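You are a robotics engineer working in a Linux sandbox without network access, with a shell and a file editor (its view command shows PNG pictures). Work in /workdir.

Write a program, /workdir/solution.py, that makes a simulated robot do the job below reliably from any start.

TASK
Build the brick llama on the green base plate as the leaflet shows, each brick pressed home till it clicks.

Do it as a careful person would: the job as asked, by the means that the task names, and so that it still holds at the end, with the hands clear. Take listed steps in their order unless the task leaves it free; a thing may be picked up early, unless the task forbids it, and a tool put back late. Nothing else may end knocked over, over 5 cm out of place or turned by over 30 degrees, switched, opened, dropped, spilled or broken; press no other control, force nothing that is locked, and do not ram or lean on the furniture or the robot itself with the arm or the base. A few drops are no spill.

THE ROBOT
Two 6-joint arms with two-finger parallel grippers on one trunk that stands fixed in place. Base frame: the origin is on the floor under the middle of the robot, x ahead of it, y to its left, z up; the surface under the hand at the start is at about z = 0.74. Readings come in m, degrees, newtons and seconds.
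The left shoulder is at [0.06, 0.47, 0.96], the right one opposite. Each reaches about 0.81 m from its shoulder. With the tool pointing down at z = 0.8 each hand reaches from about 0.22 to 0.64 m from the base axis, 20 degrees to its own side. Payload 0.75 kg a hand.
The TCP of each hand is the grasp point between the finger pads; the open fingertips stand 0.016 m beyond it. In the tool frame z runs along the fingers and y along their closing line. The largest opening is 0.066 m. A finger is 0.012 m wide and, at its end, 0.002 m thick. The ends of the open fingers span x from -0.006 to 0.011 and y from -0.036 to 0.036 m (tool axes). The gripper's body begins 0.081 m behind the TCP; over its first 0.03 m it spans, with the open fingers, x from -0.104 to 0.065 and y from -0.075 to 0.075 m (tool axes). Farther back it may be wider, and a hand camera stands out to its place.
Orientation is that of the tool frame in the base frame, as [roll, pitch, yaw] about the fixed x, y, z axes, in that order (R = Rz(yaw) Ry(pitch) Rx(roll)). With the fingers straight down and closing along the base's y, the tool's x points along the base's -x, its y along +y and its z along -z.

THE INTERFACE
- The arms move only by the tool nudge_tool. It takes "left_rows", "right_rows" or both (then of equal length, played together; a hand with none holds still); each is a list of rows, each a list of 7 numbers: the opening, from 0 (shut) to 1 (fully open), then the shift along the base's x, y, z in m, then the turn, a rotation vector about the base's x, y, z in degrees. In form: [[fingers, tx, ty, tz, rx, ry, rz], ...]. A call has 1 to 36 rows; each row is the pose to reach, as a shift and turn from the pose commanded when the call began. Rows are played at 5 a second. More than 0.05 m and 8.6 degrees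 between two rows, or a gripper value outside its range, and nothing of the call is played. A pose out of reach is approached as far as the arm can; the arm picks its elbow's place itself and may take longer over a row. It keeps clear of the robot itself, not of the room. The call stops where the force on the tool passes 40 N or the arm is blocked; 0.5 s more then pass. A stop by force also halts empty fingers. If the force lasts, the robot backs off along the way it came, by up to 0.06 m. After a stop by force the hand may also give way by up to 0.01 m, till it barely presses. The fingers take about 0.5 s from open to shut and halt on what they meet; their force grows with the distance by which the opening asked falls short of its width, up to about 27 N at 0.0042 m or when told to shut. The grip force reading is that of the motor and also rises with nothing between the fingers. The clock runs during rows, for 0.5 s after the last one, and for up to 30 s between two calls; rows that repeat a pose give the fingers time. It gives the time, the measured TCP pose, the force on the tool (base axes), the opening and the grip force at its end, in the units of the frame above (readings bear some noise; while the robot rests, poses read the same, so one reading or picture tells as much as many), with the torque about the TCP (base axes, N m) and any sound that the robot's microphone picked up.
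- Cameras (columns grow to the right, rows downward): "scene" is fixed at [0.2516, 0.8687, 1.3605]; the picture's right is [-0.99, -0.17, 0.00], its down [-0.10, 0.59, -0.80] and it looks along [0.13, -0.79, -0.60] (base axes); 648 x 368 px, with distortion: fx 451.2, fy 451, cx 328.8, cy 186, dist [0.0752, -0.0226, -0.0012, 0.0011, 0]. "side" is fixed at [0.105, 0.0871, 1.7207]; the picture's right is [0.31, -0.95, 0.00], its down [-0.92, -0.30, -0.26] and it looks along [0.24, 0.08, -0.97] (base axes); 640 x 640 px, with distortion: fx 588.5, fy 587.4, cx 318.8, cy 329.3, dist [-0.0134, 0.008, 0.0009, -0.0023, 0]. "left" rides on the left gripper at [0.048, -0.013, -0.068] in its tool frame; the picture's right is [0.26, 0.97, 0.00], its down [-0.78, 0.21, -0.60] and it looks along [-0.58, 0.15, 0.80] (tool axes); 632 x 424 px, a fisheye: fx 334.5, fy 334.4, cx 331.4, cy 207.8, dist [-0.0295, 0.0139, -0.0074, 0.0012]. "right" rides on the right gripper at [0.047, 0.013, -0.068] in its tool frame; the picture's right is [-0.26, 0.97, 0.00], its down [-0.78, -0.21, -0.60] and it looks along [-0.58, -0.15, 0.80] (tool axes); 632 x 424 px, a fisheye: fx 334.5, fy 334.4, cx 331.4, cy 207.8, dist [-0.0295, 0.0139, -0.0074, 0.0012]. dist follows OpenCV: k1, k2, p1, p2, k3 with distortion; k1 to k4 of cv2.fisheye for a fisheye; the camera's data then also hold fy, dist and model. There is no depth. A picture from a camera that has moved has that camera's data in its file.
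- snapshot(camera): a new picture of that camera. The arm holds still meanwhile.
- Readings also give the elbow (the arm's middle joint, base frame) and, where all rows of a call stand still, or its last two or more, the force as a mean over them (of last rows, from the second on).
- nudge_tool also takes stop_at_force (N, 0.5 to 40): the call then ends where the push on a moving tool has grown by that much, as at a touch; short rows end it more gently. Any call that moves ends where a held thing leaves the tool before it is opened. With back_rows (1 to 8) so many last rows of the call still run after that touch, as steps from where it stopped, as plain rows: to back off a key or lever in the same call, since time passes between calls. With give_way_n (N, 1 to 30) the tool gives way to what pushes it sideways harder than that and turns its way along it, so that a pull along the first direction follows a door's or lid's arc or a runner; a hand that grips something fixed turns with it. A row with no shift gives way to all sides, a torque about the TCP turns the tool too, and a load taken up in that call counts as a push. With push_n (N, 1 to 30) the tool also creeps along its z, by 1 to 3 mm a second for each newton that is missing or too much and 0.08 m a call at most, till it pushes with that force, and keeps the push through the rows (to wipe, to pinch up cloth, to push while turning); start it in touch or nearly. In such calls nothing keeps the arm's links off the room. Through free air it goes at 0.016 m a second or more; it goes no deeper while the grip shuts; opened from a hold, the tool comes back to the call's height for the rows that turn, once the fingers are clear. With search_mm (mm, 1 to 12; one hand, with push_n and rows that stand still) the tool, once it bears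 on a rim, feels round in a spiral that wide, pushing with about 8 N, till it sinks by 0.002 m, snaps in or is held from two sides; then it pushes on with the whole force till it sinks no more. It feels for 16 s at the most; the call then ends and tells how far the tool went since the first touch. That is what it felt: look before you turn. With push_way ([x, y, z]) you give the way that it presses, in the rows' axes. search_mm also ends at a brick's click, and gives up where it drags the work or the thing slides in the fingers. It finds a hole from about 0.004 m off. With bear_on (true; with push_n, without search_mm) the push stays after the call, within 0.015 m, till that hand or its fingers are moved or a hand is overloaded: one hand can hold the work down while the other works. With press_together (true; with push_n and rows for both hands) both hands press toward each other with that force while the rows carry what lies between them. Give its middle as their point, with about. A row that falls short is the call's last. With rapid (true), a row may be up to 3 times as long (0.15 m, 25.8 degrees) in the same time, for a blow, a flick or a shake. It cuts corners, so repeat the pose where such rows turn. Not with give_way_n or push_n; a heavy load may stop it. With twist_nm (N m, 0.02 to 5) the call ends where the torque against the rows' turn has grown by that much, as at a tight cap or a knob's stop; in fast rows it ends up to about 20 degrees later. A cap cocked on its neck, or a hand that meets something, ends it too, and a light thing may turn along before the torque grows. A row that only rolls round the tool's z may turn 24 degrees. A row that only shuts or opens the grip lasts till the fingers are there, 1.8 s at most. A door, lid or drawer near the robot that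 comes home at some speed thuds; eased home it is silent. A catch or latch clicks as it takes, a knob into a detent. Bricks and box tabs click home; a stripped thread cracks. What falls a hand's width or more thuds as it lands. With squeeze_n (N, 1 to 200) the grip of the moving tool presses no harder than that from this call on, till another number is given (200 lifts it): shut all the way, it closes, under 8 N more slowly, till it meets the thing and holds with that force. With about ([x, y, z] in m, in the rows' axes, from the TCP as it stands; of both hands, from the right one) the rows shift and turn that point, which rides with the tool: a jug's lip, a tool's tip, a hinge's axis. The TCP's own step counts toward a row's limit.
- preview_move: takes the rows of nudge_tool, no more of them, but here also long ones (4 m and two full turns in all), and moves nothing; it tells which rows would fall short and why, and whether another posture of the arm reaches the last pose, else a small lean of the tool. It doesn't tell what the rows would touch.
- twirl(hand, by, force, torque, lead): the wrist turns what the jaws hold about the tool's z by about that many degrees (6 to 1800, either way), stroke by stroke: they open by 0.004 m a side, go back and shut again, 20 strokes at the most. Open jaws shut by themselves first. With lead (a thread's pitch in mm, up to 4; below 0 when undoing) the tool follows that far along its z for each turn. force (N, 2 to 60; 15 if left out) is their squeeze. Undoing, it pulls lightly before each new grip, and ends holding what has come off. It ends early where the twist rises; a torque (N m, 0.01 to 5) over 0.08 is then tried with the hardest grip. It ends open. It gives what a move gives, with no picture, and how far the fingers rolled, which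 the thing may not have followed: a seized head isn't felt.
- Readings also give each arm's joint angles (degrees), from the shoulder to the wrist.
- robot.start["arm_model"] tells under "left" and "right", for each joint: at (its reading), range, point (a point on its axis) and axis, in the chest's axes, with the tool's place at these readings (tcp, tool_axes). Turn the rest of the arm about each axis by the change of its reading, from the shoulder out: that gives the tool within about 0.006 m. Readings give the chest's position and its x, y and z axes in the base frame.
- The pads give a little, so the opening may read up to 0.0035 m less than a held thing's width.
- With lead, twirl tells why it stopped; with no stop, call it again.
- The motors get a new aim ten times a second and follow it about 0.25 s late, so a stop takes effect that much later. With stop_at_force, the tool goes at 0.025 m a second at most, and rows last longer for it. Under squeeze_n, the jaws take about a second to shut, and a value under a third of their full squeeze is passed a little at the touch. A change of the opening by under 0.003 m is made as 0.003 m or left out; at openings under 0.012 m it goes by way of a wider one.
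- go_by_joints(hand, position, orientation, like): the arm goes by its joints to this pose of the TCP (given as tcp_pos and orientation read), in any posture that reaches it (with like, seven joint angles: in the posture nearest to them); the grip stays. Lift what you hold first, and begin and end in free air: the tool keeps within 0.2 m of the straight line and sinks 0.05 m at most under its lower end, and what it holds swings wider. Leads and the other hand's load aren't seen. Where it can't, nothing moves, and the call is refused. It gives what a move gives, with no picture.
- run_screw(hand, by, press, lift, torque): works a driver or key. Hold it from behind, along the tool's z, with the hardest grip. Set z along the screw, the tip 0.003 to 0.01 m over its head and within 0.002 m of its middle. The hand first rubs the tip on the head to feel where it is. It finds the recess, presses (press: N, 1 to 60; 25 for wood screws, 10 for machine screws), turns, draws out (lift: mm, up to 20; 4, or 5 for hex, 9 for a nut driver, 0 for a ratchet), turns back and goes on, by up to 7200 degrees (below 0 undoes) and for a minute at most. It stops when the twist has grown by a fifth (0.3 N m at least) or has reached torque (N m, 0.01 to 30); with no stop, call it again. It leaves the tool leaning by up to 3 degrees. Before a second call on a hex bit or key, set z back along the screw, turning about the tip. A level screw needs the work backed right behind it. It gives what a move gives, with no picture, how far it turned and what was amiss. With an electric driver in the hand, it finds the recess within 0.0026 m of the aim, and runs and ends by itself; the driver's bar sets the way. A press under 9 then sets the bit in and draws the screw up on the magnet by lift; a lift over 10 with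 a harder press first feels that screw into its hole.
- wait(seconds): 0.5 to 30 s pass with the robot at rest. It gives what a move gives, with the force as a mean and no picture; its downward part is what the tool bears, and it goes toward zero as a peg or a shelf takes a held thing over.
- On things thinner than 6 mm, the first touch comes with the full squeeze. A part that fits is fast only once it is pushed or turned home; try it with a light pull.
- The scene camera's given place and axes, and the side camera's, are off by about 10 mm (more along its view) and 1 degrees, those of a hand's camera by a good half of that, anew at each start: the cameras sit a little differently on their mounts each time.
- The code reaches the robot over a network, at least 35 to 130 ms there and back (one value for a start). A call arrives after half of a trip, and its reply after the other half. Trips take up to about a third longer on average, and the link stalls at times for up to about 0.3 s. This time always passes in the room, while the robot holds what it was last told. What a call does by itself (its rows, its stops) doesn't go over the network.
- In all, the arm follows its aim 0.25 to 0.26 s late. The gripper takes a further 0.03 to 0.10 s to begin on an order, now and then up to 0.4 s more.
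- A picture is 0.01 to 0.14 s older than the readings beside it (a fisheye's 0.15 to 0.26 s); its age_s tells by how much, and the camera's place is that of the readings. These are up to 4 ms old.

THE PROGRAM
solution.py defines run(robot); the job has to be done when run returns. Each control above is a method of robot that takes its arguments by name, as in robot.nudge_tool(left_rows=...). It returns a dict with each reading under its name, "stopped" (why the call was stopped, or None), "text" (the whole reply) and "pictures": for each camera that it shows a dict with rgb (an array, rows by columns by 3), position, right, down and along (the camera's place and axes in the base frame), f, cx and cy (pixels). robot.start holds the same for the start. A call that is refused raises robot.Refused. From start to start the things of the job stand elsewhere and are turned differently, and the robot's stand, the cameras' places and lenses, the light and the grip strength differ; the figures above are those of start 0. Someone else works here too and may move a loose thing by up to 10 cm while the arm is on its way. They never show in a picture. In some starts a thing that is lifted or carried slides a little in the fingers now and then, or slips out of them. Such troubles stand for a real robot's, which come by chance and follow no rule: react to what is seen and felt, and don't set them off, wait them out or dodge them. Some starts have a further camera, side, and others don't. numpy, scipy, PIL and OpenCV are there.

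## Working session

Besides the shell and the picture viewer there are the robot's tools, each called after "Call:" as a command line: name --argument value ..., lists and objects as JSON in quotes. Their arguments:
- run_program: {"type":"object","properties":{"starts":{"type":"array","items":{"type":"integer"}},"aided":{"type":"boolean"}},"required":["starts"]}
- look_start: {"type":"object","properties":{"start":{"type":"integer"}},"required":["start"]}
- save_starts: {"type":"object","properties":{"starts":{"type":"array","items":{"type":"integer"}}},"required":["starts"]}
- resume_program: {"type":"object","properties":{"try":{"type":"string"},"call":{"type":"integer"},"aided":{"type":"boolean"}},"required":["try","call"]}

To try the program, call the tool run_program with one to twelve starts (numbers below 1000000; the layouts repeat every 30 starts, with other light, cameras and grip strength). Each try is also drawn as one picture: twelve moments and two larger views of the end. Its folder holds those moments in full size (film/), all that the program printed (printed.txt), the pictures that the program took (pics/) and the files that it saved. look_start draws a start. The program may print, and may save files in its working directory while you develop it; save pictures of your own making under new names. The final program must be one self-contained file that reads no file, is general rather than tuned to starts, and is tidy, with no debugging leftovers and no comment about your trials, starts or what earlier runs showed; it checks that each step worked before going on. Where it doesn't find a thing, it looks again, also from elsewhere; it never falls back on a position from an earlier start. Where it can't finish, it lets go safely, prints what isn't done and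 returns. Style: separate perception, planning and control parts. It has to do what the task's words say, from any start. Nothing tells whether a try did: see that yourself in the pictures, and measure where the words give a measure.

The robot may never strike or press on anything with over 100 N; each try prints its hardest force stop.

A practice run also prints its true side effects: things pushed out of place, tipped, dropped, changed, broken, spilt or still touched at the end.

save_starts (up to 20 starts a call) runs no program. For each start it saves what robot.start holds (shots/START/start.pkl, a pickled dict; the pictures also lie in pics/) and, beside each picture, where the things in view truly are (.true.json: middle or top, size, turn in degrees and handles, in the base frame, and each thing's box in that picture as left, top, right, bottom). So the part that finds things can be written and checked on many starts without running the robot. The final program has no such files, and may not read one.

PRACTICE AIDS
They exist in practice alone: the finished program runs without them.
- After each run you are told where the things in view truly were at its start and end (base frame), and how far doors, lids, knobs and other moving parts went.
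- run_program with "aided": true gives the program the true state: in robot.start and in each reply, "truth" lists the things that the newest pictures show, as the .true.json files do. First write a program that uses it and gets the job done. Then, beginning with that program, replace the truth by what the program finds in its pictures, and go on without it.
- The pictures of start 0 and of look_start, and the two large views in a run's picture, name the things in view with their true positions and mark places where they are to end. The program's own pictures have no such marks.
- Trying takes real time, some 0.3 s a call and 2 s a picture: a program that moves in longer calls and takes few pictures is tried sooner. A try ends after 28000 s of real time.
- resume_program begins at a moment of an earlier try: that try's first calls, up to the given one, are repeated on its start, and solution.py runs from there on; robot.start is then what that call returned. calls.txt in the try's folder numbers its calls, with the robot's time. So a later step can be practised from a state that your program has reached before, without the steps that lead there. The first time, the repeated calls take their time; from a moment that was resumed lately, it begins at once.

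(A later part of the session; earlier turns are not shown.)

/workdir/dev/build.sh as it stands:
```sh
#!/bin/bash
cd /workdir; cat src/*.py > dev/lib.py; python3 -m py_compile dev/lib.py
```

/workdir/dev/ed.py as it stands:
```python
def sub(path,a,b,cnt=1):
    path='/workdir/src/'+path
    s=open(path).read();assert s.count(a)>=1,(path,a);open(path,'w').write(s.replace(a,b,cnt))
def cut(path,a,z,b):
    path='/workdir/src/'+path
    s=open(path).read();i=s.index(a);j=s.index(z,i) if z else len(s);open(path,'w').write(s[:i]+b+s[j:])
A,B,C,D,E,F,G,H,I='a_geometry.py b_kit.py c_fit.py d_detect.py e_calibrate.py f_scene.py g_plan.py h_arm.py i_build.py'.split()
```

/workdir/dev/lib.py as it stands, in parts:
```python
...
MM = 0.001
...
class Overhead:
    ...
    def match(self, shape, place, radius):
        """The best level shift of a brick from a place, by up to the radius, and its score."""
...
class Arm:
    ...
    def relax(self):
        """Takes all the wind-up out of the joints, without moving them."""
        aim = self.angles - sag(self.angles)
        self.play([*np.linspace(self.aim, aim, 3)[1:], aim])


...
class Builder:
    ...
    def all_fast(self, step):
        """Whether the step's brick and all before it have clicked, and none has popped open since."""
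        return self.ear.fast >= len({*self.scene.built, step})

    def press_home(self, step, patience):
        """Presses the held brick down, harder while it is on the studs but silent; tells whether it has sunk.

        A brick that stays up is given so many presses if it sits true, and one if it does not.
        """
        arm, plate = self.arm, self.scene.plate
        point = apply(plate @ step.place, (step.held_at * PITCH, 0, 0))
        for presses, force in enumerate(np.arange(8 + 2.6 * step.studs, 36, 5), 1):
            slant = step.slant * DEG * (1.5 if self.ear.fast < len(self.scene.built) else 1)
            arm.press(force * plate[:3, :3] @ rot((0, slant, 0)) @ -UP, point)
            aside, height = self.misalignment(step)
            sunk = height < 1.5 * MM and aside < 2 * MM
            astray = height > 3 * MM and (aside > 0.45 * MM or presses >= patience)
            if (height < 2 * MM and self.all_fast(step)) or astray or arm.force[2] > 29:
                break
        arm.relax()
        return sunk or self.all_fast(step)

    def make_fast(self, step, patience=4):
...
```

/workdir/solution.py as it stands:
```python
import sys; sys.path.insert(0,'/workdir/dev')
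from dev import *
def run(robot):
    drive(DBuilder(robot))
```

Call:
run_program --starts '[120,121,122,123,124,125,126,127,129,132]'

```text
start 120: the program ran to its end; ended at 827 s after 370 calls; force stops 0; side effects: none; picture: runs/046_start120/film.png
truly, at the start (base frame, m): green base plate middle [0.509, 0.143, 0.751], turned 171.0 degrees; brown two-by-two brick middle [0.399, 0.068, 0.758], turned -172.0 degrees; brown two-by-two brick middle [0.36, 0.121, 0.758], turned 7.0 degrees; white two-by-two brick middle [0.282, -0.053, 0.758], turned 20.0 degrees; white two-by-two brick middle [0.461, -0.059, 0.758], turned -169.0 degrees; white two-by-six brick middle [0.484, 0.274, 0.758], turned 88.0 degrees; white two-by-two sloped brick middle [0.341, 0.238, 0.758], turned -89.0 degrees; red two-by-two brick middle [0.568, 0.225, 0.758], turned -22.0 degrees; white two-by-three brick middle [0.566, -0.081, 0.758], turned 69.0 degrees; yellow round brick middle [0.287, 0.06, 0.758], turned -114.0 degrees; pink two-by-two brick middle [0.331, 0.294, 0.758], turned 152.0 degrees; white two-by-two brick middle [0.431, 0.406, 0.756], turned 171.0 degrees; beige two-by-three brick middle [0.567, 0.008, 0.758], turned 119.0 degrees; white two-by-two sloped brick middle [0.273, 0.419, 0.752], turned 176.0 degrees; brown one-by-two brick middle [0.413, 0.325, 0.758], turned -163.0 degrees; blue play board middle [0.565, 0.15, 0.743], turned -90.0 degrees
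truly, at the end (base frame, m): green base plate middle [0.51, 0.144, 0.751], turned 172.0 degrees; brown two-by-two brick middle [0.557, 0.137, 0.764], turned -98.0 degrees; brown two-by-two brick middle [0.494, 0.146, 0.764], turned 82.0 degrees; white two-by-two brick middle [0.494, 0.146, 0.783], turned 82.0 degrees; white two-by-two brick middle [0.478, 0.148, 0.86], turned -98.0 degrees; white two-by-six brick middle [0.525, 0.142, 0.803], turned 172.0 degrees; white two-by-two sloped brick middle [0.462, 0.151, 0.899], turned 172.0 degrees; red two-by-two brick middle [0.525, 0.142, 0.822], turned -8.0 degrees; white two-by-three brick middle [0.486, 0.147, 0.822], turned 172.0 degrees; yellow round brick middle [0.525, 0.141, 0.841], turned -98.0 degrees; pink two-by-two brick middle [0.478, 0.149, 0.841], turned 172.0 degrees; white two-by-two brick middle [0.557, 0.137, 0.783], turned 172.0 degrees; beige two-by-three brick middle [0.47, 0.15, 0.879], turned 172.0 degrees; white two-by-two sloped brick middle [0.557, 0.137, 0.822], turned -8.0 degrees; brown one-by-two brick middle [0.485, 0.147, 0.899], turned -98.0 degrees; tennis ball middle [0.442, 0.523, 0.778], turned 102.0 degrees
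moves 17 pics 97 pops 0 looks 2 real 1303
DONE 14

start 121: the program ran to its end; ended at 786 s after 382 calls; force stops 0; side effects: none; picture: runs/046_start121/film.png
truly, at the start (base frame, m): green base plate middle [0.501, 0.057, 0.751], turned 96.0 degrees; brown two-by-two brick middle [0.592, 0.072, 0.758], turned -23.0 degrees; brown two-by-two brick middle [0.407, 0.058, 0.758], turned 99.0 degrees; white two-by-two brick middle [0.56, 0.182, 0.758], turned 169.0 degrees; white two-by-two brick middle [0.315, 0.004, 0.758], turned -41.0 degrees; white two-by-six brick middle [0.534, 0.295, 0.758], turned 89.0 degrees; white two-by-two sloped brick middle [0.329, 0.066, 0.758], turned -53.0 degrees; red two-by-two brick middle [0.509, 0.177, 0.758], turned -10.0 degrees; white two-by-three brick middle [0.477, -0.081, 0.758], turned 52.0 degrees; yellow round brick middle [0.556, -0.116, 0.758], turned 177.0 degrees; pink two-by-two brick middle [0.612, 0.268, 0.758], turned 155.0 degrees; white two-by-two brick middle [0.436, 0.178, 0.758], turned -33.0 degrees; beige two-by-three brick middle [0.351, 0.147, 0.758], turned -177.0 degrees; white two-by-two sloped brick middle [0.325, 0.316, 0.758], turned 31.0 degrees; brown one-by-two brick middle [0.3, 0.262, 0.758], turned 174.0 degrees; tennis ball middle [0.432, 0.45, 0.778], turned 103.0 degrees
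truly, at the end (base frame, m): green base plate middle [0.422, 0.251, 0.751], turned 1.0 degrees; brown two-by-two brick middle [0.374, 0.251, 0.764], turned 1.0 degrees; brown two-by-two brick middle [0.438, 0.252, 0.764], turned 1.0 degrees; white two-by-two brick middle [0.454, 0.252, 0.86], turned -179.0 degrees; white two-by-two brick middle [0.438, 0.252, 0.783], turned 1.0 degrees; white two-by-six brick middle [0.406, 0.251, 0.803], turned -179.0 degrees; white two-by-two sloped brick middle [0.47, 0.252, 0.899], turned 1.0 degrees; red two-by-two brick middle [0.406, 0.251, 0.822], turned 1.0 degrees; white two-by-three brick middle [0.446, 0.252, 0.822], turned -179.0 degrees; yellow round brick middle [0.406, 0.251, 0.841], turned -89.0 degrees; pink two-by-two brick middle [0.454, 0.252, 0.841], turned -179.0 degrees; white two-by-two brick middle [0.374, 0.251, 0.783], turned 1.0 degrees; beige two-by-three brick middle [0.462, 0.252, 0.879], turned -179.0 degrees; white two-by-two sloped brick middle [0.374, 0.251, 0.822], turned -179.0 degrees; brown one-by-two brick middle [0.446, 0.251, 0.899], turned 91.0 degrees; tennis ball middle [0.432, 0.45, 0.778], turned 103.0 degrees
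moves 18 pics 100 pops 0 looks 2 real 1268
DONE 14

start 122: the program ran to its end; ended at 833 s after 388 calls; force stops 0; side effects: none; picture: runs/046_start122/film.png
truly, at the start (base frame, m): green base plate middle [0.513, -0.009, 0.751], turned -122.0 degrees; brown two-by-two brick middle [0.302, -0.001, 0.758], turned 100.0 degrees; brown two-by-two brick middle [0.322, -0.076, 0.758], turned -147.0 degrees; white two-by-two brick middle [0.353, 0.022, 0.758], turned 7.0 degrees; white two-by-two brick middle [0.386, -0.117, 0.758], turned 88.0 degrees; white two-by-six brick middle [0.478, 0.224, 0.758], turned 163.0 degrees; white two-by-two sloped brick middle [0.48, 0.118, 0.758], turned 160.0 degrees; red two-by-two brick middle [0.292, 0.126, 0.758], turned -71.0 degrees; white two-by-three brick middle [0.482, -0.155, 0.758], turned 16.0 degrees; yellow round brick middle [0.409, 0.088, 0.758], turned 8.0 degrees; pink two-by-two brick middle [0.349, 0.232, 0.758], turned 94.0 degrees; white two-by-two brick middle [0.587, 0.116, 0.758], turned 133.0 degrees; beige two-by-three brick middle [0.383, -0.056, 0.758], turned -74.0 degrees; white two-by-two sloped brick middle [0.407, 0.04, 0.758], turned -174.0 degrees; brown one-by-two brick middle [0.284, 0.269, 0.752], turned 156.0 degrees; blue play board middle [0.565, 0.0, 0.743], turned -90.0 degrees
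truly, at the end (base frame, m): green base plate middle [0.359, 0.13, 0.751], turned 45.0 degrees; brown two-by-two brick middle [0.325, 0.097, 0.764], turned 135.0 degrees; brown two-by-two brick middle [0.37, 0.142, 0.764], turned 45.0 degrees; white two-by-two brick middle [0.325, 0.097, 0.783], turned 45.0 degrees; white two-by-two brick middle [0.381, 0.153, 0.86], turned 45.0 degrees; white two-by-six brick middle [0.347, 0.119, 0.803], turned 45.0 degrees; white two-by-two sloped brick middle [0.325, 0.097, 0.822], turned -135.0 degrees; red two-by-two brick middle [0.347, 0.119, 0.822], turned -45.0 degrees; white two-by-three brick middle [0.376, 0.147, 0.822], turned 45.0 degrees; yellow round brick middle [0.347, 0.119, 0.841], turned 45.0 degrees; pink two-by-two brick middle [0.382, 0.153, 0.841], turned 45.0 degrees; white two-by-two brick middle [0.37, 0.142, 0.783], turned 135.0 degrees; beige two-by-three brick middle [0.387, 0.159, 0.879], turned 45.0 degrees; white two-by-two sloped brick middle [0.393, 0.164, 0.899], turned 45.0 degrees; brown one-by-two brick middle [0.376, 0.148, 0.899], turned 135.0 degrees; folded teal t-shirt middle [0.455, -0.39, 0.771], turned -89.0 degrees
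moves 19 pics 99 pops 0 looks 2 real 1319
DONE 14

start 123: the program ran to its end; ended at 770 s after 349 calls; force stops 0; side effects: none; picture: runs/046_start123/film.png
truly, at the start (base frame, m): green base plate middle [0.43, 0.066, 0.751], turned -90.0 degrees; brown two-by-two brick middle [0.503, -0.022, 0.758], turned 73.0 degrees; brown two-by-two brick middle [0.327, -0.047, 0.758], turned -40.0 degrees; white two-by-two brick middle [0.284, 0.032, 0.758], turned 177.0 degrees; white two-by-two brick middle [0.421, -0.167, 0.758], turned 12.0 degrees; white two-by-six brick middle [0.457, 0.226, 0.758], turned 174.0 degrees; white two-by-two sloped brick middle [0.588, 0.109, 0.758], turned 106.0 degrees; red two-by-two brick middle [0.53, 0.133, 0.758], turned 164.0 degrees; white two-by-three brick middle [0.565, 0.21, 0.758], turned -97.0 degrees; yellow round brick middle [0.271, -0.018, 0.758], turned -163.0 degrees; pink two-by-two brick middle [0.575, 0.273, 0.758], turned 29.0 degrees; white two-by-two brick middle [0.556, 0.022, 0.758], turned -79.0 degrees; beige two-by-three brick middle [0.489, -0.125, 0.758], turned -133.0 degrees; white two-by-two sloped brick middle [0.277, 0.099, 0.758], turned -110.0 degrees; brown one-by-two brick middle [0.326, 0.192, 0.758], turned 65.0 degrees; folded teal t-shirt middle [0.455, -0.34, 0.771], turned -89.0 degrees
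truly, at the end (base frame, m): green base plate middle [0.427, 0.066, 0.751], turned -89.0 degrees; brown two-by-two brick middle [0.428, 0.018, 0.764], turned 91.0 degrees; brown two-by-two brick middle [0.427, 0.082, 0.764], turned -89.0 degrees; white two-by-two brick middle [0.427, 0.082, 0.783], turned -179.0 degrees; white two-by-two brick middle [0.428, 0.018, 0.783], turned 91.0 degrees; white two-by-six brick middle [0.427, 0.05, 0.803], turned 91.0 degrees; white two-by-two sloped brick middle [0.425, 0.115, 0.898], turned 91.0 degrees; red two-by-two brick middle [0.427, 0.05, 0.822], turned 91.0 degrees; white two-by-three brick middle [0.426, 0.09, 0.822], turned -89.0 degrees; yellow round brick middle [0.427, 0.05, 0.841], turned -179.0 degrees; pink two-by-two brick middle [0.426, 0.099, 0.841], turned 1.0 degrees; white two-by-two brick middle [0.426, 0.099, 0.86], turned -89.0 degrees; beige two-by-three brick middle [0.426, 0.107, 0.879], turned -89.0 degrees; white two-by-two sloped brick middle [0.428, 0.018, 0.822], turned -89.0 degrees; brown one-by-two brick middle [0.426, 0.091, 0.899], turned -179.0 degrees; folded teal t-shirt middle [0.455, -0.34, 0.771], turned -89.0 degrees
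moves 17 pics 87 pops 0 looks 2 real 1191
DONE 14

start 124: the program ran to its end; ended at 1001 s after 458 calls; force stops 0; side effects: none; picture: runs/046_start124/film.png
truly, at the start (base frame, m): green base plate middle [0.456, 0.016, 0.751], turned -91.0 degrees; brown two-by-two brick middle [0.579, -0.197, 0.758], turned -87.0 degrees; brown two-by-two brick middle [0.454, -0.175, 0.758], turned -145.0 degrees; white two-by-two brick middle [0.552, -0.028, 0.758], turned -48.0 degrees; white two-by-two brick middle [0.363, -0.092, 0.758], turned 1.0 degrees; white two-by-six brick middle [0.555, 0.171, 0.758], turned -112.0 degrees; white two-by-two sloped brick middle [0.328, 0.088, 0.758], turned 6.0 degrees; red two-by-two brick middle [0.376, 0.257, 0.758], turned 158.0 degrees; white two-by-three brick middle [0.527, -0.115, 0.758], turned 17.0 degrees; yellow round brick middle [0.289, -0.164, 0.758], turned -104.0 degrees; pink two-by-two brick middle [0.283, -0.083, 0.758], turned 99.0 degrees; white two-by-two brick middle [0.325, 0.01, 0.758], turned -179.0 degrees; beige two-by-three brick middle [0.431, -0.108, 0.758], turned -177.0 degrees; white two-by-two sloped brick middle [0.356, -0.041, 0.758], turned 105.0 degrees; brown one-by-two brick middle [0.397, 0.19, 0.758], turned 38.0 degrees; folded teal t-shirt middle [0.455, -0.39, 0.771], turned -89.0 degrees
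truly, at the end (base frame, m): green base plate middle [0.429, 0.084, 0.751], turned -120.0 degrees; brown two-by-two brick middle [0.405, 0.043, 0.764], turned -30.0 degrees; brown two-by-two brick middle [0.437, 0.098, 0.764], turned 60.0 degrees; white two-by-two brick middle [0.445, 0.112, 0.86], turned -30.0 degrees; white two-by-two brick middle [0.405, 0.043, 0.783], turned -30.0 degrees; white two-by-six brick middle [0.421, 0.07, 0.803], turned -120.0 degrees; white two-by-two sloped brick middle [0.405, 0.043, 0.822], turned -120.0 degrees; red two-by-two brick middle [0.421, 0.07, 0.822], turned 150.0 degrees; white two-by-three brick middle [0.441, 0.105, 0.822], turned 60.0 degrees; yellow round brick middle [0.421, 0.07, 0.841], turned -120.0 degrees; pink two-by-two brick middle [0.445, 0.112, 0.841], turned 150.0 degrees; white two-by-two brick middle [0.437, 0.098, 0.783], turned -120.0 degrees; beige two-by-three brick middle [0.449, 0.119, 0.879], turned 60.0 degrees; white two-by-two sloped brick middle [0.453, 0.125, 0.899], turned 60.0 degrees; brown one-by-two brick middle [0.441, 0.105, 0.899], turned 150.0 degrees; folded teal t-shirt middle [0.455, -0.39, 0.771], turned -89.0 degrees
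truly, parts that move: linen box right latch turns from 0 (shut) to 120 (open) degrees: 118 at the start, 118 to 118 on the way, 118 at the end
moves 20 pics 125 pops 0 looks 2 real 1452
DONE 14

start 125: the program ran to its end; ended at 786 s after 345 calls; force stops 0; side effects: none; picture: runs/046_start125/film.png
truly, at the start (base frame, m): green base plate middle [0.418, 0.088, 0.751], turned 180.0 degrees; brown two-by-two brick middle [0.568, 0.161, 0.758], turned 61.0 degrees; brown two-by-two brick middle [0.467, 0.205, 0.758], turned 67.0 degrees; white two-by-two brick middle [0.5, 0.016, 0.758], turned 109.0 degrees; white two-by-two brick middle [0.403, 0.166, 0.758], turned -135.0 degrees; white two-by-six brick middle [0.554, 0.342, 0.758], turned 88.0 degrees; white two-by-two sloped brick middle [0.644, 0.114, 0.758], turned -174.0 degrees; red two-by-two brick middle [0.355, 0.42, 0.755], turned 38.0 degrees; white two-by-three brick middle [0.423, -0.052, 0.758], turned -58.0 degrees; yellow round brick middle [0.326, 0.158, 0.758], turned -135.0 degrees; pink two-by-two brick middle [0.426, 0.408, 0.756], turned 31.0 degrees; white two-by-two brick middle [0.612, 0.339, 0.758], turned -132.0 degrees; beige two-by-three brick middle [0.348, -0.119, 0.755], turned -61.0 degrees; white two-by-two sloped brick middle [0.371, 0.245, 0.758], turned -153.0 degrees; brown one-by-two brick middle [0.32, 0.295, 0.758], turned -116.0 degrees; folded teal t-shirt middle [0.505, -0.24, 0.771], turned -89.0 degrees
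truly, at the end (base frame, m): green base plate middle [0.412, 0.089, 0.751], turned -180.0 degrees; brown two-by-two brick middle [0.46, 0.089, 0.764], turned 90.0 degrees; brown two-by-two brick middle [0.396, 0.089, 0.764], turned 0.0 degrees; white two-by-two brick middle [0.459, 0.089, 0.783], turned -180.0 degrees; white two-by-two brick middle [0.395, 0.089, 0.783], turned -180.0 degrees; white two-by-six brick middle [0.427, 0.089, 0.802], turned -180.0 degrees; white two-by-two sloped brick middle [0.363, 0.089, 0.899], turned 180.0 degrees; red two-by-two brick middle [0.427, 0.089, 0.822], turned -90.0 degrees; white two-by-three brick middle [0.387, 0.089, 0.822], turned -180.0 degrees; yellow round brick middle [0.428, 0.089, 0.841], turned -180.0 degrees; pink two-by-two brick middle [0.379, 0.089, 0.841], turned -90.0 degrees; white two-by-two brick middle [0.379, 0.089, 0.86], turned -180.0 degrees; beige two-by-three brick middle [0.371, 0.089, 0.879], turned 180.0 degrees; white two-by-two sloped brick middle [0.459, 0.089, 0.822], turned 0.0 degrees; brown one-by-two brick middle [0.387, 0.089, 0.899], turned -90.0 degrees; tennis ball middle [0.487, 0.537, 0.778], turned 88.0 degrees
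moves 17 pics 88 pops 0 looks 6 real 1277
DONE 14

start 126: the program ran to its end; ended at 898 s after 411 calls; force stops 0; side effects: none; picture: runs/046_start126/film.png
truly, at the start (base frame, m): green base plate middle [0.501, 0.021, 0.751], turned 154.0 degrees; brown two-by-two brick middle [0.368, -0.217, 0.758], turned -85.0 degrees; brown two-by-two brick middle [0.595, -0.092, 0.758], turned 111.0 degrees; white two-by-two brick middle [0.287, -0.244, 0.758], turned 112.0 degrees; white two-by-two brick middle [0.335, 0.018, 0.758], turned -158.0 degrees; white two-by-six brick middle [0.575, 0.171, 0.758], turned 140.0 degrees; white two-by-two sloped brick middle [0.478, 0.206, 0.758], turned -44.0 degrees; red two-by-two brick middle [0.351, 0.239, 0.758], turned 106.0 degrees; white two-by-three brick middle [0.512, -0.129, 0.758], turned -132.0 degrees; yellow round brick middle [0.378, 0.093, 0.758], turned -119.0 degrees; pink two-by-two brick middle [0.291, 0.16, 0.758], turned -106.0 degrees; white two-by-two brick middle [0.353, -0.098, 0.758], turned 132.0 degrees; beige two-by-three brick middle [0.275, 0.016, 0.758], turned -95.0 degrees; white two-by-two sloped brick middle [0.322, 0.083, 0.758], turned -8.0 degrees; brown one-by-two brick middle [0.398, 0.268, 0.755], turned 111.0 degrees; tennis ball middle [0.536, 0.344, 0.778], turned 78.0 degrees
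truly, at the end (base frame, m): green base plate middle [0.44, 0.126, 0.751], turned 150.0 degrees; brown two-by-two brick middle [0.427, 0.134, 0.764], turned 59.0 degrees; brown two-by-two brick middle [0.482, 0.102, 0.764], turned 150.0 degrees; white two-by-two brick middle [0.413, 0.142, 0.86], turned 60.0 degrees; white two-by-two brick middle [0.427, 0.134, 0.783], turned -120.0 degrees; white two-by-six brick middle [0.454, 0.118, 0.803], turned 150.0 degrees; white two-by-two sloped brick middle [0.399, 0.15, 0.899], turned 150.0 degrees; red two-by-two brick middle [0.454, 0.118, 0.822], turned 149.0 degrees; white two-by-three brick middle [0.42, 0.138, 0.822], turned 150.0 degrees; yellow round brick middle [0.454, 0.118, 0.841], turned 149.0 degrees; pink two-by-two brick middle [0.413, 0.142, 0.841], turned -120.0 degrees; white two-by-two brick middle [0.482, 0.102, 0.783], turned 150.0 degrees; beige two-by-three brick middle [0.406, 0.146, 0.879], turned -30.0 degrees; white two-by-two sloped brick middle [0.482, 0.102, 0.822], turned -30.0 degrees; brown one-by-two brick middle [0.419, 0.138, 0.899], turned 59.0 degrees; folded teal t-shirt middle [0.455, -0.39, 0.771], turned -89.0 degrees
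truly, parts that move: linen box right latch turns from 0 (shut) to 120 (open) degrees: 118 at the start, 118 to 118 on the way, 118 at the end
moves 20 pics 105 pops 1 looks 3 real 1388
DONE 14

start 127: the program ran to its end; ended at 868 s after 393 calls; force stops 0; side effects: none; picture: runs/046_start127/film.png
truly, at the start (base frame, m): green base plate middle [0.443, 0.099, 0.751], turned -90.0 degrees; brown two-by-two brick middle [0.533, -0.017, 0.758], turned -17.0 degrees; brown two-by-two brick middle [0.571, -0.142, 0.758], turned -87.0 degrees; white two-by-two brick middle [0.326, 0.112, 0.758], turned 178.0 degrees; white two-by-two brick middle [0.553, 0.046, 0.758], turned -175.0 degrees; white two-by-six brick middle [0.501, 0.223, 0.758], turned -19.0 degrees; white two-by-two sloped brick middle [0.546, 0.137, 0.758], turned -118.0 degrees; red two-by-two brick middle [0.537, 0.311, 0.758], turned 178.0 degrees; white two-by-three brick middle [0.384, -0.114, 0.758], turned -111.0 degrees; yellow round brick middle [0.446, -0.12, 0.758], turned 22.0 degrees; pink two-by-two brick middle [0.324, 0.168, 0.758], turned -178.0 degrees; white two-by-two brick middle [0.274, 0.115, 0.758], turned -64.0 degrees; beige two-by-three brick middle [0.307, -0.095, 0.758], turned -116.0 degrees; white two-by-two sloped brick middle [0.411, 0.271, 0.758], turned -146.0 degrees; brown one-by-two brick middle [0.373, 0.348, 0.758], turned 36.0 degrees; tennis ball middle [0.463, 0.421, 0.778], turned 92.0 degrees
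truly, at the end (base frame, m): green base plate middle [0.443, 0.102, 0.751], turned -90.0 degrees; brown two-by-two brick middle [0.442, 0.054, 0.764], turned 90.0 degrees; brown two-by-two brick middle [0.443, 0.118, 0.764], turned 0.0 degrees; white two-by-two brick middle [0.443, 0.118, 0.783], turned -91.0 degrees; white two-by-two brick middle [0.442, 0.135, 0.86], turned -90.0 degrees; white two-by-six brick middle [0.442, 0.086, 0.802], turned -90.0 degrees; white two-by-two sloped brick middle [0.442, 0.151, 0.898], turned 90.0 degrees; red two-by-two brick middle [0.442, 0.087, 0.822], turned 179.0 degrees; white two-by-three brick middle [0.443, 0.127, 0.822], turned 90.0 degrees; yellow round brick middle [0.442, 0.087, 0.841], turned -90.0 degrees; pink two-by-two brick middle [0.442, 0.135, 0.841], turned -90.0 degrees; white two-by-two brick middle [0.442, 0.054, 0.783], turned -90.0 degrees; beige two-by-three brick middle [0.442, 0.143, 0.879], turned 90.0 degrees; white two-by-two sloped brick middle [0.442, 0.055, 0.822], turned -90.0 degrees; brown one-by-two brick middle [0.442, 0.127, 0.899], turned -1.0 degrees; tennis ball middle [0.463, 0.421, 0.778], turned 92.0 degrees
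moves 19 pics 102 pops 1 looks 2 real 1365
DONE 14

start 129: the program ran to its end; ended at 856 s after 379 calls; force stops 0; side effects: none; picture: runs/046_start129/film.png
truly, at the start (base frame, m): green base plate middle [0.589, 0.12, 0.751], turned 5.0 degrees; brown two-by-two brick middle [0.624, 0.037, 0.758], turned -107.0 degrees; brown two-by-two brick middle [0.32, -0.083, 0.758], turned 1.0 degrees; white two-by-two brick middle [0.332, 0.035, 0.758], turned -51.0 degrees; white two-by-two brick middle [0.5, -0.11, 0.758], turned 126.0 degrees; white two-by-six brick middle [0.421, 0.366, 0.756], turned -166.0 degrees; white two-by-two sloped brick middle [0.488, 0.219, 0.758], turned 37.0 degrees; red two-by-two brick middle [0.414, 0.128, 0.758], turned -77.0 degrees; white two-by-three brick middle [0.469, 0.138, 0.758], turned 76.0 degrees; yellow round brick middle [0.553, -0.021, 0.758], turned -54.0 degrees; pink two-by-two brick middle [0.517, 0.3, 0.758], turned 157.0 degrees; white two-by-two brick middle [0.431, -0.026, 0.758], turned -2.0 degrees; beige two-by-three brick middle [0.607, -0.126, 0.758], turned 97.0 degrees; white two-by-two sloped brick middle [0.326, 0.208, 0.758], turned -44.0 degrees; brown one-by-two brick middle [0.328, 0.117, 0.758], turned 76.0 degrees; folded teal t-shirt middle [0.505, -0.29, 0.771], turned -89.0 degrees
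truly, at the end (base frame, m): green base plate middle [0.385, 0.235, 0.751], turned -75.0 degrees; brown two-by-two brick middle [0.397, 0.189, 0.764], turned 105.0 degrees; brown two-by-two brick middle [0.381, 0.251, 0.764], turned 15.0 degrees; white two-by-two brick middle [0.397, 0.189, 0.783], turned -75.0 degrees; white two-by-two brick middle [0.377, 0.266, 0.86], turned 105.0 degrees; white two-by-six brick middle [0.389, 0.22, 0.803], turned 105.0 degrees; white two-by-two sloped brick middle [0.397, 0.189, 0.822], turned -75.0 degrees; red two-by-two brick middle [0.389, 0.22, 0.822], turned -75.0 degrees; white two-by-three brick middle [0.379, 0.258, 0.822], turned 105.0 degrees; yellow round brick middle [0.389, 0.22, 0.841], turned -75.0 degrees; pink two-by-two brick middle [0.377, 0.266, 0.841], turned 105.0 degrees; white two-by-two brick middle [0.381, 0.251, 0.783], turned 15.0 degrees; beige two-by-three brick middle [0.375, 0.274, 0.879], turned 105.0 degrees; white two-by-two sloped brick middle [0.373, 0.282, 0.899], turned 105.0 degrees; brown one-by-two brick middle [0.379, 0.259, 0.899], turned 15.0 degrees; tennis ball middle [0.584, 0.475, 0.778], turned 88.0 degrees
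moves 21 pics 93 pops 0 looks 3 real 1301
Mishap: the white slope is not in the fingers.
DONE 14

start 132: the program ran to its end; ended at 810 s after 392 calls; force stops 0; side effects: none; picture: runs/046_start132/film.png
truly, at the start (base frame, m): green base plate middle [0.486, 0.106, 0.751], turned -117.0 degrees; brown two-by-two brick middle [0.288, 0.005, 0.758], turned -142.0 degrees; brown two-by-two brick middle [0.419, -0.047, 0.758], turned 118.0 degrees; white two-by-two brick middle [0.371, 0.064, 0.758], turned 70.0 degrees; white two-by-two brick middle [0.355, 0.006, 0.758], turned -83.0 degrees; white two-by-six brick middle [0.501, 0.284, 0.758], turned 43.0 degrees; white two-by-two sloped brick middle [0.314, 0.21, 0.758], turned -14.0 degrees; red two-by-two brick middle [0.587, 0.192, 0.758], turned -69.0 degrees; white two-by-three brick middle [0.547, -0.113, 0.758], turned -137.0 degrees; yellow round brick middle [0.282, -0.138, 0.756], turned -175.0 degrees; pink two-by-two brick middle [0.33, 0.366, 0.758], turned -120.0 degrees; white two-by-two brick middle [0.349, 0.272, 0.758], turned 99.0 degrees; beige two-by-three brick middle [0.591, 0.108, 0.758], turned 64.0 degrees; white two-by-two sloped brick middle [0.281, 0.088, 0.758], turned 25.0 degrees; brown one-by-two brick middle [0.411, 0.314, 0.758], turned -139.0 degrees; folded teal t-shirt middle [0.405, -0.29, 0.771], turned -89.0 degrees
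truly, at the end (base frame, m): green base plate middle [0.483, 0.109, 0.751], turned -115.0 degrees; brown two-by-two brick middle [0.49, 0.123, 0.764], turned -115.0 degrees; brown two-by-two brick middle [0.462, 0.065, 0.764], turned 155.0 degrees; white two-by-two brick middle [0.49, 0.123, 0.783], turned 65.0 degrees; white two-by-two brick middle [0.496, 0.138, 0.86], turned -25.0 degrees; white two-by-six brick middle [0.476, 0.094, 0.803], turned -115.0 degrees; white two-by-two sloped brick middle [0.462, 0.066, 0.822], turned -115.0 degrees; red two-by-two brick middle [0.476, 0.094, 0.822], turned -25.0 degrees; white two-by-three brick middle [0.493, 0.131, 0.822], turned 65.0 degrees; yellow round brick middle [0.476, 0.094, 0.841], turned -115.0 degrees; pink two-by-two brick middle [0.496, 0.138, 0.841], turned -115.0 degrees; white two-by-two brick middle [0.462, 0.065, 0.783], turned 155.0 degrees; beige two-by-three brick middle [0.5, 0.145, 0.879], turned -115.0 degrees; white two-by-two sloped brick middle [0.503, 0.153, 0.899], turned 65.0 degrees; brown one-by-two brick middle [0.493, 0.131, 0.899], turned 155.0 degrees; tennis ball middle [0.427, 0.478, 0.778], turned 73.0 degrees
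moves 17 pics 108 pops 0 looks 2 real 1354
DONE 14
```

```bash
cd /workdir && python3 dev/stat.py 046 | cut -c1-140; ls runs/046_start120; df -h /workdir | tail -1; du -sh runs
```

```text
046_start120 F30 9:3/2 12:3/7 13:3/1 ---- leaflet 0.664 missing [] n 1
046_start121 F29 4:3/3 7:4/3 13:2/4 ---- leaflet 0.704 missing [] n 1
046_start122 F25 11:3/3 13:5/5 ---- leaflet 0.660 missing [] n 1
046_start123 F20 10:5/3 ---- leaflet 0.652 missing [] n 1
046_start124 F27 0:5/1 1:4/3 3:3/2 5:4/3 6:4/1 11:3/1 12:8/3 13:2/3 ---- leaflet 0.664 missing [] n 1
046_start125 F21 6:4/1 11:3/2 ---- leaflet 0.712 missing ['red 
     None sweep c32 missing ['red 2x2'] True
046_start126 F27 3:3/1 10:3/2 12:3/6 13:3/2 ---- leaflet 0.656 missing ['whit
     None sweep c32 missing ['white 2x2'] True
     12 t834 grip ['heard: pop, click']
046_start127 F24 2:8/1 6:2/3 13:3/3 ---- leaflet 0.668 missing [] n 1
     13 t842 land ['heard: pop']
046_start129 F27 6:-1/0 13:1/3 ---- leaflet 0.712 missing [] n 1
     6 Mishap: the white slope is not in the fingers.
     6 sweep c182 missing ['white slope'] True
046_start132 F32 1:1/3 6:8/6 7:3/1 10:3/2 12:4/4 ---- leaflet 0.656 missing [] n 1
calls.txt
film
film.png
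log.pkl
notes.txt
pics
printed.txt
shots.pkl
solution.py
state_032.pkl
state_052.pkl
state_070.pkl
state_093.pkl
state_111.pkl
state_131.pkl
state_149.pkl
state_170.pkl
state_181.pkl
state_200.pkl
state_218.pkl
state_242.pkl
state_254.pkl
state_273.pkl
state_285.pkl
state_307.pkl
state_343.pkl
/dev/vda        252G  9.3G   72G  12% /
7.6G	runs
```

```bash
cd /workdir && p(){ awk -v s="step $2 " '/^c[0-9]+ t/{on=index($0,s)>0} on' runs/046_start$1/notes.txt | cut -c1-110; }; echo 120; p 120 12; echo 126; p 126 12; echo 127; p 127 13; echo 132; p 132 6;  echo 129; p 129 6 | head -8
```

```text
120
c307 t707 r1180 left brown 1x2 step 12 lean 0 skew 0 [413. 324.] -> [486. 147.] head -9
  #78 -1.8 0.4 8.2 -0.4 0.0 -0.3 q64 pl 
  #79 0.7 -0.3 3.2 0.5 -0.0 -0.0 q66 pl 
    press 13 [-1.2  1.2 13.9] gap 0.0304
  #80 0.7 -0.3 2.9 0.6 0.2 -0.0 q66 pl 
    press 18 [-1.2  1.3 17.1] gap 0.0304
  #81 0.8 -0.4 3.0 0.5 0.3 -0.1 q65 pl 
  #82 -0.9 -0.3 4.1 0.1 0.1 -0.1 q66 pl 
    press 13 [ 1.  -0.5 14. ] gap 0.0304
  #83 -0.9 -0.6 2.8 0.2 0.5 -0.0 q66 pl 
    press 18 [-1.2  1.2 15.9] gap 0.0304
  #84 -0.8 -0.6 2.7 -0.1 0.5 0.0 q66 pl 
    press 23 [-1.4  2.  20.8] gap 0.0304
  #85 -0.8 -0.6 2.7 -0.0 0.6 0.1 q66 pl 
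    press 28 [ 4.  -2.5 30.2] gap 0.0304
  #86 -0.8 -0.6 2.5 -0.1 0.5 0.1 q66 pl 
  #87 -0.2 0.5 2.3 0.3 -0.1 -0.1 q64 pl 
    t759 press ['heard: click']
    press 13 [-5.9  3.2  8.4] gap 0.0304
  #88 -0.2 0.6 -1.1 0.2 0.2 -0.1 q65 pl 
126
c348 t784 r1279 left brown 1x2 step 12 lean 0 skew 0 [391. 267.] -> [411. 140.] head -30
  #86 -0.3 0.8 10.0 0.2 -0.5 -0.3 q63 pl 
  #87 -0.1 1.5 3.5 0.2 -0.2 -0.2 q65 pl 
  #88 -0.1 -0.4 4.3 0.2 -0.2 -0.2 q66 pl 
    press 13 [-2.   3.2 10.5] gap 0.0307
  #89 0.2 -0.6 2.8 0.3 0.2 -0.5 q68 pl 
    press 18 [ 0.5 -1.1 19.2] gap 0.0307
  #90 0.2 -0.6 2.5 0.7 0.2 -0.5 q66 pl 
    press 23 [ 0.2  0.4 23.8] gap 0.0306
  #91 0.2 -0.5 2.3 0.7 0.4 -0.5 q67 pl 
    press 28 [-5.2  6.6 21.7] gap 0.0306
  #92 0.2 -0.5 2.4 1.8 0.4 -0.5 q67 pl 
    press 33 [-3.5  3.5 25.3] gap 0.0306
  #93 0.3 -0.6 2.6 2.8 0.4 -0.6 q66 pl 
  #94 -0.1 0.5 2.5 0.8 -0.0 0.0 q70 pl 
    t831 press ['heard: click']
    press 13 [ 0.2 -0.5  9.7] gap 0.0306
  #95 -0.2 0.5 -1.0 0.4 0.0 0.0 q66 pl 
    t834 grip ['heard: pop, click']
127
c360 t800 r1306 left white slope step 13 lean -8 skew 0 [550. 141.] -> [446. 154.] head -90
  #94 2.5 0.9 10.8 0.3 0.2 0.0 q66 pl 0.3 0.4 -1.5 0.1 -0.1 -0.1
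  #95 -0.4 -0.7 4.5 -0.2 0.1 0.0 q62 pl -0.3 -0.5 1.5 -0.1 0.1 0.0
    press 18 [-0.8  3.3 18.5] gap 0.0305
  #96 -0.4 -0.8 4.3 -0.3 -0.4 -0.0 q64 pl 
  #97 1.0 0.3 4.1 -0.2 -0.1 0.1 q66 pl 
    t842 land ['heard: pop']
  #98 -0.2 -0.5 4.3 -0.1 -0.3 -0.1 q63 pl 
    t844 press ['heard: click']
    press 18 [-0.1  3.9 14. ] gap 0.0305
  #99 -0.0 0.2 0.2 0.0 -0.6 0.1 q66 pl 
    t847 press ['heard: click']
    press 23 [-2.8  6.4 19.8] gap 0.0305
  #100 -0.0 0.1 0.1 -0.0 -0.4 0.1 q65 pl 
  look #101 [446. 105.] missing [] True
  look #102 [446. 105.] missing [] True
DONE 14
132
c159 t367 r954 left white slope step 6 lean 8 skew 0 [310. 212.] -> [461.  66.] head -115
  #39 4.0 0.7 7.7 -0.2 -0.0 0.3 q51 pl 
  #40 1.2 0.3 5.0 0.3 -0.2 0.0 q53 pl 
    held #41 q0.51 moved -1.4 -0.7 1.4 -0.3 0.5 -0.3
  #41 -1.5 0.3 6.0 -0.2 0.3 -0.3 q51 pl 
  #42 1.0 0.3 5.9 -0.0 -0.4 -0.0 q52 pl 
  #43 0.3 0.4 6.0 -0.1 -0.2 -0.5 q47 pl 
    press 18 [ 6.3 -4.3 20.3] gap 0.0304
  #44 0.4 0.4 6.0 -0.6 -0.6 -0.5 q47 pl 
  #45 0.0 0.2 5.9 0.4 -0.6 -0.1 q51 pl 
    press 18 [ 6.2 -4.  20.5] gap 0.0304
  #46 -0.0 0.1 5.9 0.2 -0.7 -0.2 q51 pl 
    press 23 [-3.4  1.9 18.6] gap 0.0304
  #47 -0.2 0.1 6.0 0.1 -0.6 -0.2 q50 pl 
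  #48 -0.4 0.0 6.3 0.1 -0.7 -0.2 q49 pl 
    press 18 [ 6.  -3.9 20.4] gap 0.0304
  #49 -0.8 0.0 6.6 0.1 -0.7 -0.1 q50 pl 
    held #50 q0.54 moved 1.5 1.3 -1.5 1.2 -0.2 0.7
  #52 3.5 0.5 8.0 0.5 -0.2 0.4 q53 pl 
  #53 -0.4 0.1 3.7 -0.1 0.0 0.0 q53 pl 
    press 18 [ 0.6  0.5 12.9] gap 0.0304
  #54 0.2 0.3 -0.3 -0.0 -0.3 0.3 q56 pl 
    t436 press ['heard: click']
    press 23 [-3.3  2.6 18.8] gap 0.0304
  #55 -0.2 0.2 0.0 0.2 -0.2 0.4 q55 pl 
129
c176 t423 r952 left white slope step 6 lean 0 skew 0 [487. 220.] -> [397. 189.] head -75
Mishap: the white slope is not in the fingers.
sweep c182 missing ['white slope'] True
  look #41 [486. 215.] missing ['white slope'] True
c184 t442 r974 left white slope step 6 lean 0 skew 0 [517. 175.] -> [397. 189.] head -75
  #44 1.8 0.5 9.0 -0.3 -0.1 0.1 q54 pl 
  #45 0.2 0.4 4.4 -0.0 0.4 -0.2 q54 pl 
    t478 press ['heard: click']
```

```bash
cd /workdir/dev && cat > t62.py <<'E'
import glob,re
from collections import defaultdict
import numpy as np
R=defaultdict(list)
for f in sorted(glob.glob('/workdir/runs/0[34]*/notes.txt')):
    if int(f.split('/')[-2][:3])<33: continue
    step=None;last=None;n=0;click=False;pop=False
    for l in open(f):
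        m=re.match(r'c\d+ t\d+ r\d+ (\w+) (.*?) (step \d+|stage) lean',l)
        if m: step=int(m.group(3)[5:]) if m.group(3)!='stage' and m.group(2)!='PLATE' else None;last=None;n=0;prev=None;continue
        if step is None: continue
        if re.match(r'  #\d+',l):
            v=[float(x) for x in l.split()[1:7]];last=v
            if prev!='press': n=0
            prev='look'
        elif "press ['heard" in l: click='click' in l;pop='pop' in l
        elif l.startswith('    press') and last:
            n+=1;F=int(l.split()[1]);h=last[2];a=np.hypot(*last[:2])
            if n>1 and h>1.5: R[('1x2' if step==12 else '2x6' if step==4 else 'rest','h<3' if h<3 else 'h>3','off' if a>.45 else 'true',n)].append((click,pop))
            click=pop=False;prev='press'
for k in sorted(R): print(k,len(R[k]),'clicks',sum(c for c,p in R[k]),'pops',sum(p for c,p in R[k]))
E
python3 t62.py
```

```text
('1x2', 'h<3', 'off', 2) 3 clicks 0 pops 0
('1x2', 'h<3', 'off', 3) 2 clicks 0 pops 0
('1x2', 'h<3', 'off', 4) 2 clicks 0 pops 0
('1x2', 'h<3', 'off', 5) 2 clicks 0 pops 0
('1x2', 'h>3', 'true', 2) 1 clicks 0 pops 0
('2x6', 'h<3', 'true', 2) 3 clicks 3 pops 0
('2x6', 'h>3', 'true', 2) 3 clicks 3 pops 0
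('rest', 'h<3', 'true', 2) 1 clicks 1 pops 0
('rest', 'h>3', 'true', 2) 2 clicks 0 pops 0
```

```bash
cd /workdir/dev && cat > e3.py <<'E'
from ed import *
sub(I,'''            sunk = height < 1.5 * MM and aside < 2 * MM
            astray = height > 3 * MM and (aside > 0.45 * MM or presses >= patience)
            if (height < 2 * MM and self.all_fast(step)) or astray or arm.force[2] > 29:
                break
        arm.relax()
        return sunk or self.all_fast(step)
''','''            allowed = (patience if aside < 0.45 * MM else 1) + (height < 3 * MM)
            if (self.all_fast(step) if height < 2 * MM else presses >= allowed) or arm.force[2] > 29:
                break
        arm.relax()
        return (height < 1.5 * MM and aside < 2 * MM) or self.all_fast(step)
''')
sub(I,"A brick that stays up is given so many presses if it sits true, and one if it does not.","A brick that stays up is given so many presses if it sits true, else one; and one more if it has begun to sink.")
E
python3 e3.py && cd .. && sh dev/build.sh && awk 'length>120{print FILENAME": "FNR": "length}' src/*.py; cp dev/lib.py solution.py; wc -l solution.py; grep -n "open(\|print(\|#" solution.py | grep -v "# =====" | cut -c1-150; sed -n 1,30p solution.py
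```

```text
2430 solution.py
25:# Geometry
218:# The kit: shapes of the bricks, the leaflet's llama and the robot's hand
233:# Sorts of edge: a plain one, a stud's hole, rim and foot, and a round wall's limb, which shows only in silhouette.
423:# A finger in the tool frame, in mm, with y counted outward from its gripping face.
430:# The rest of the hand as boxes, in mm: finger rail, brackets, camera and wrist.
472:# Perception
475:# ----- Pictures and edge fitting -----
511:# Colours as red, blue and brightness against the play board's, in the terms of hue_of: plain, in shade and in glare.
617:# How much each sort of edge counts, and how well an outline agrees with a picture by mere chance.
719:# ----- Finding bricks -----
721:# The part of the table that is searched, as its least and greatest x and y.
954:# ----- Calibration -----
1053:# ----- The scene -----
1055:# Heights to keep above where cloth, or something bulkier, lies beside the play board.
1221:# Planning
1225:TRUNK_X = 0.165             # no part of a hand comes nearer to the robot's trunk
1226:TIP_HEIGHT = 8.5 * MM       # of the fingertips over the foot of a brick, clear of the studs beside it
1230:ON_SEAT = 7 * MM            # a brick this near to its seat is resting on its studs
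1231:PICK_SLACK = 1 * MM         # reach to spare for taking a brick
1232:PRESS_SLACK = 14 * MM       # reach to spare for pressing one home
1732:# Control
1765:    # For each joint: the least turn that counts as one, the best turn with which to run into a goal, the wind-up
1766:    # that gives no torque yet, and the torque in N m for each radian beyond that.
1902:# Spots on the table from which each hand's camera surveys it, with the heading of the hand in degrees.
1949:    # ----- Getting about -----
1969:    # ----- Looking -----
2070:    # ----- Taking and laying down -----
2214:    # ----- Building -----
2382:            print(f"The {scene.built.pop().kind} is not on the llama.")
2407:                print(f"Mishap: {mishap}.")
2430:    print("Not built: " + ", ".join(str(step.kind) for step in left) if left else "The llama is built.")
"""Builds the brick llama of the leaflet on the green base plate.

Both hand cameras first survey the table, which also calibrates the arms. A planner then chooses one move at a time:
add the next brick, bring a brick within easy reach, set a fallen one upright, or carry the plate to a handier place.
Each brick is aligned with its studs by sight and pressed until it clicks; after a mishap the table is looked over anew.

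The file has five parts: geometry, the kit, perception, planning and control.
Poses are 4x4 matrices; lengths are in metres and angles in radians.
"""
import copy
import re
from collections import Counter
from contextlib import suppress
from dataclasses import dataclass, field, replace
from functools import lru_cache
from itertools import chain, islice

import cv2
import numpy as np
from scipy.optimize import least_squares
from scipy.spatial import ConvexHull, KDTree
from scipy.spatial.transform import Rotation

# =============================================================================
# Geometry
# =============================================================================

MM = 0.001
DEG = np.pi / 180
UP = np.array([0.0, 0.0, 1.0])
```

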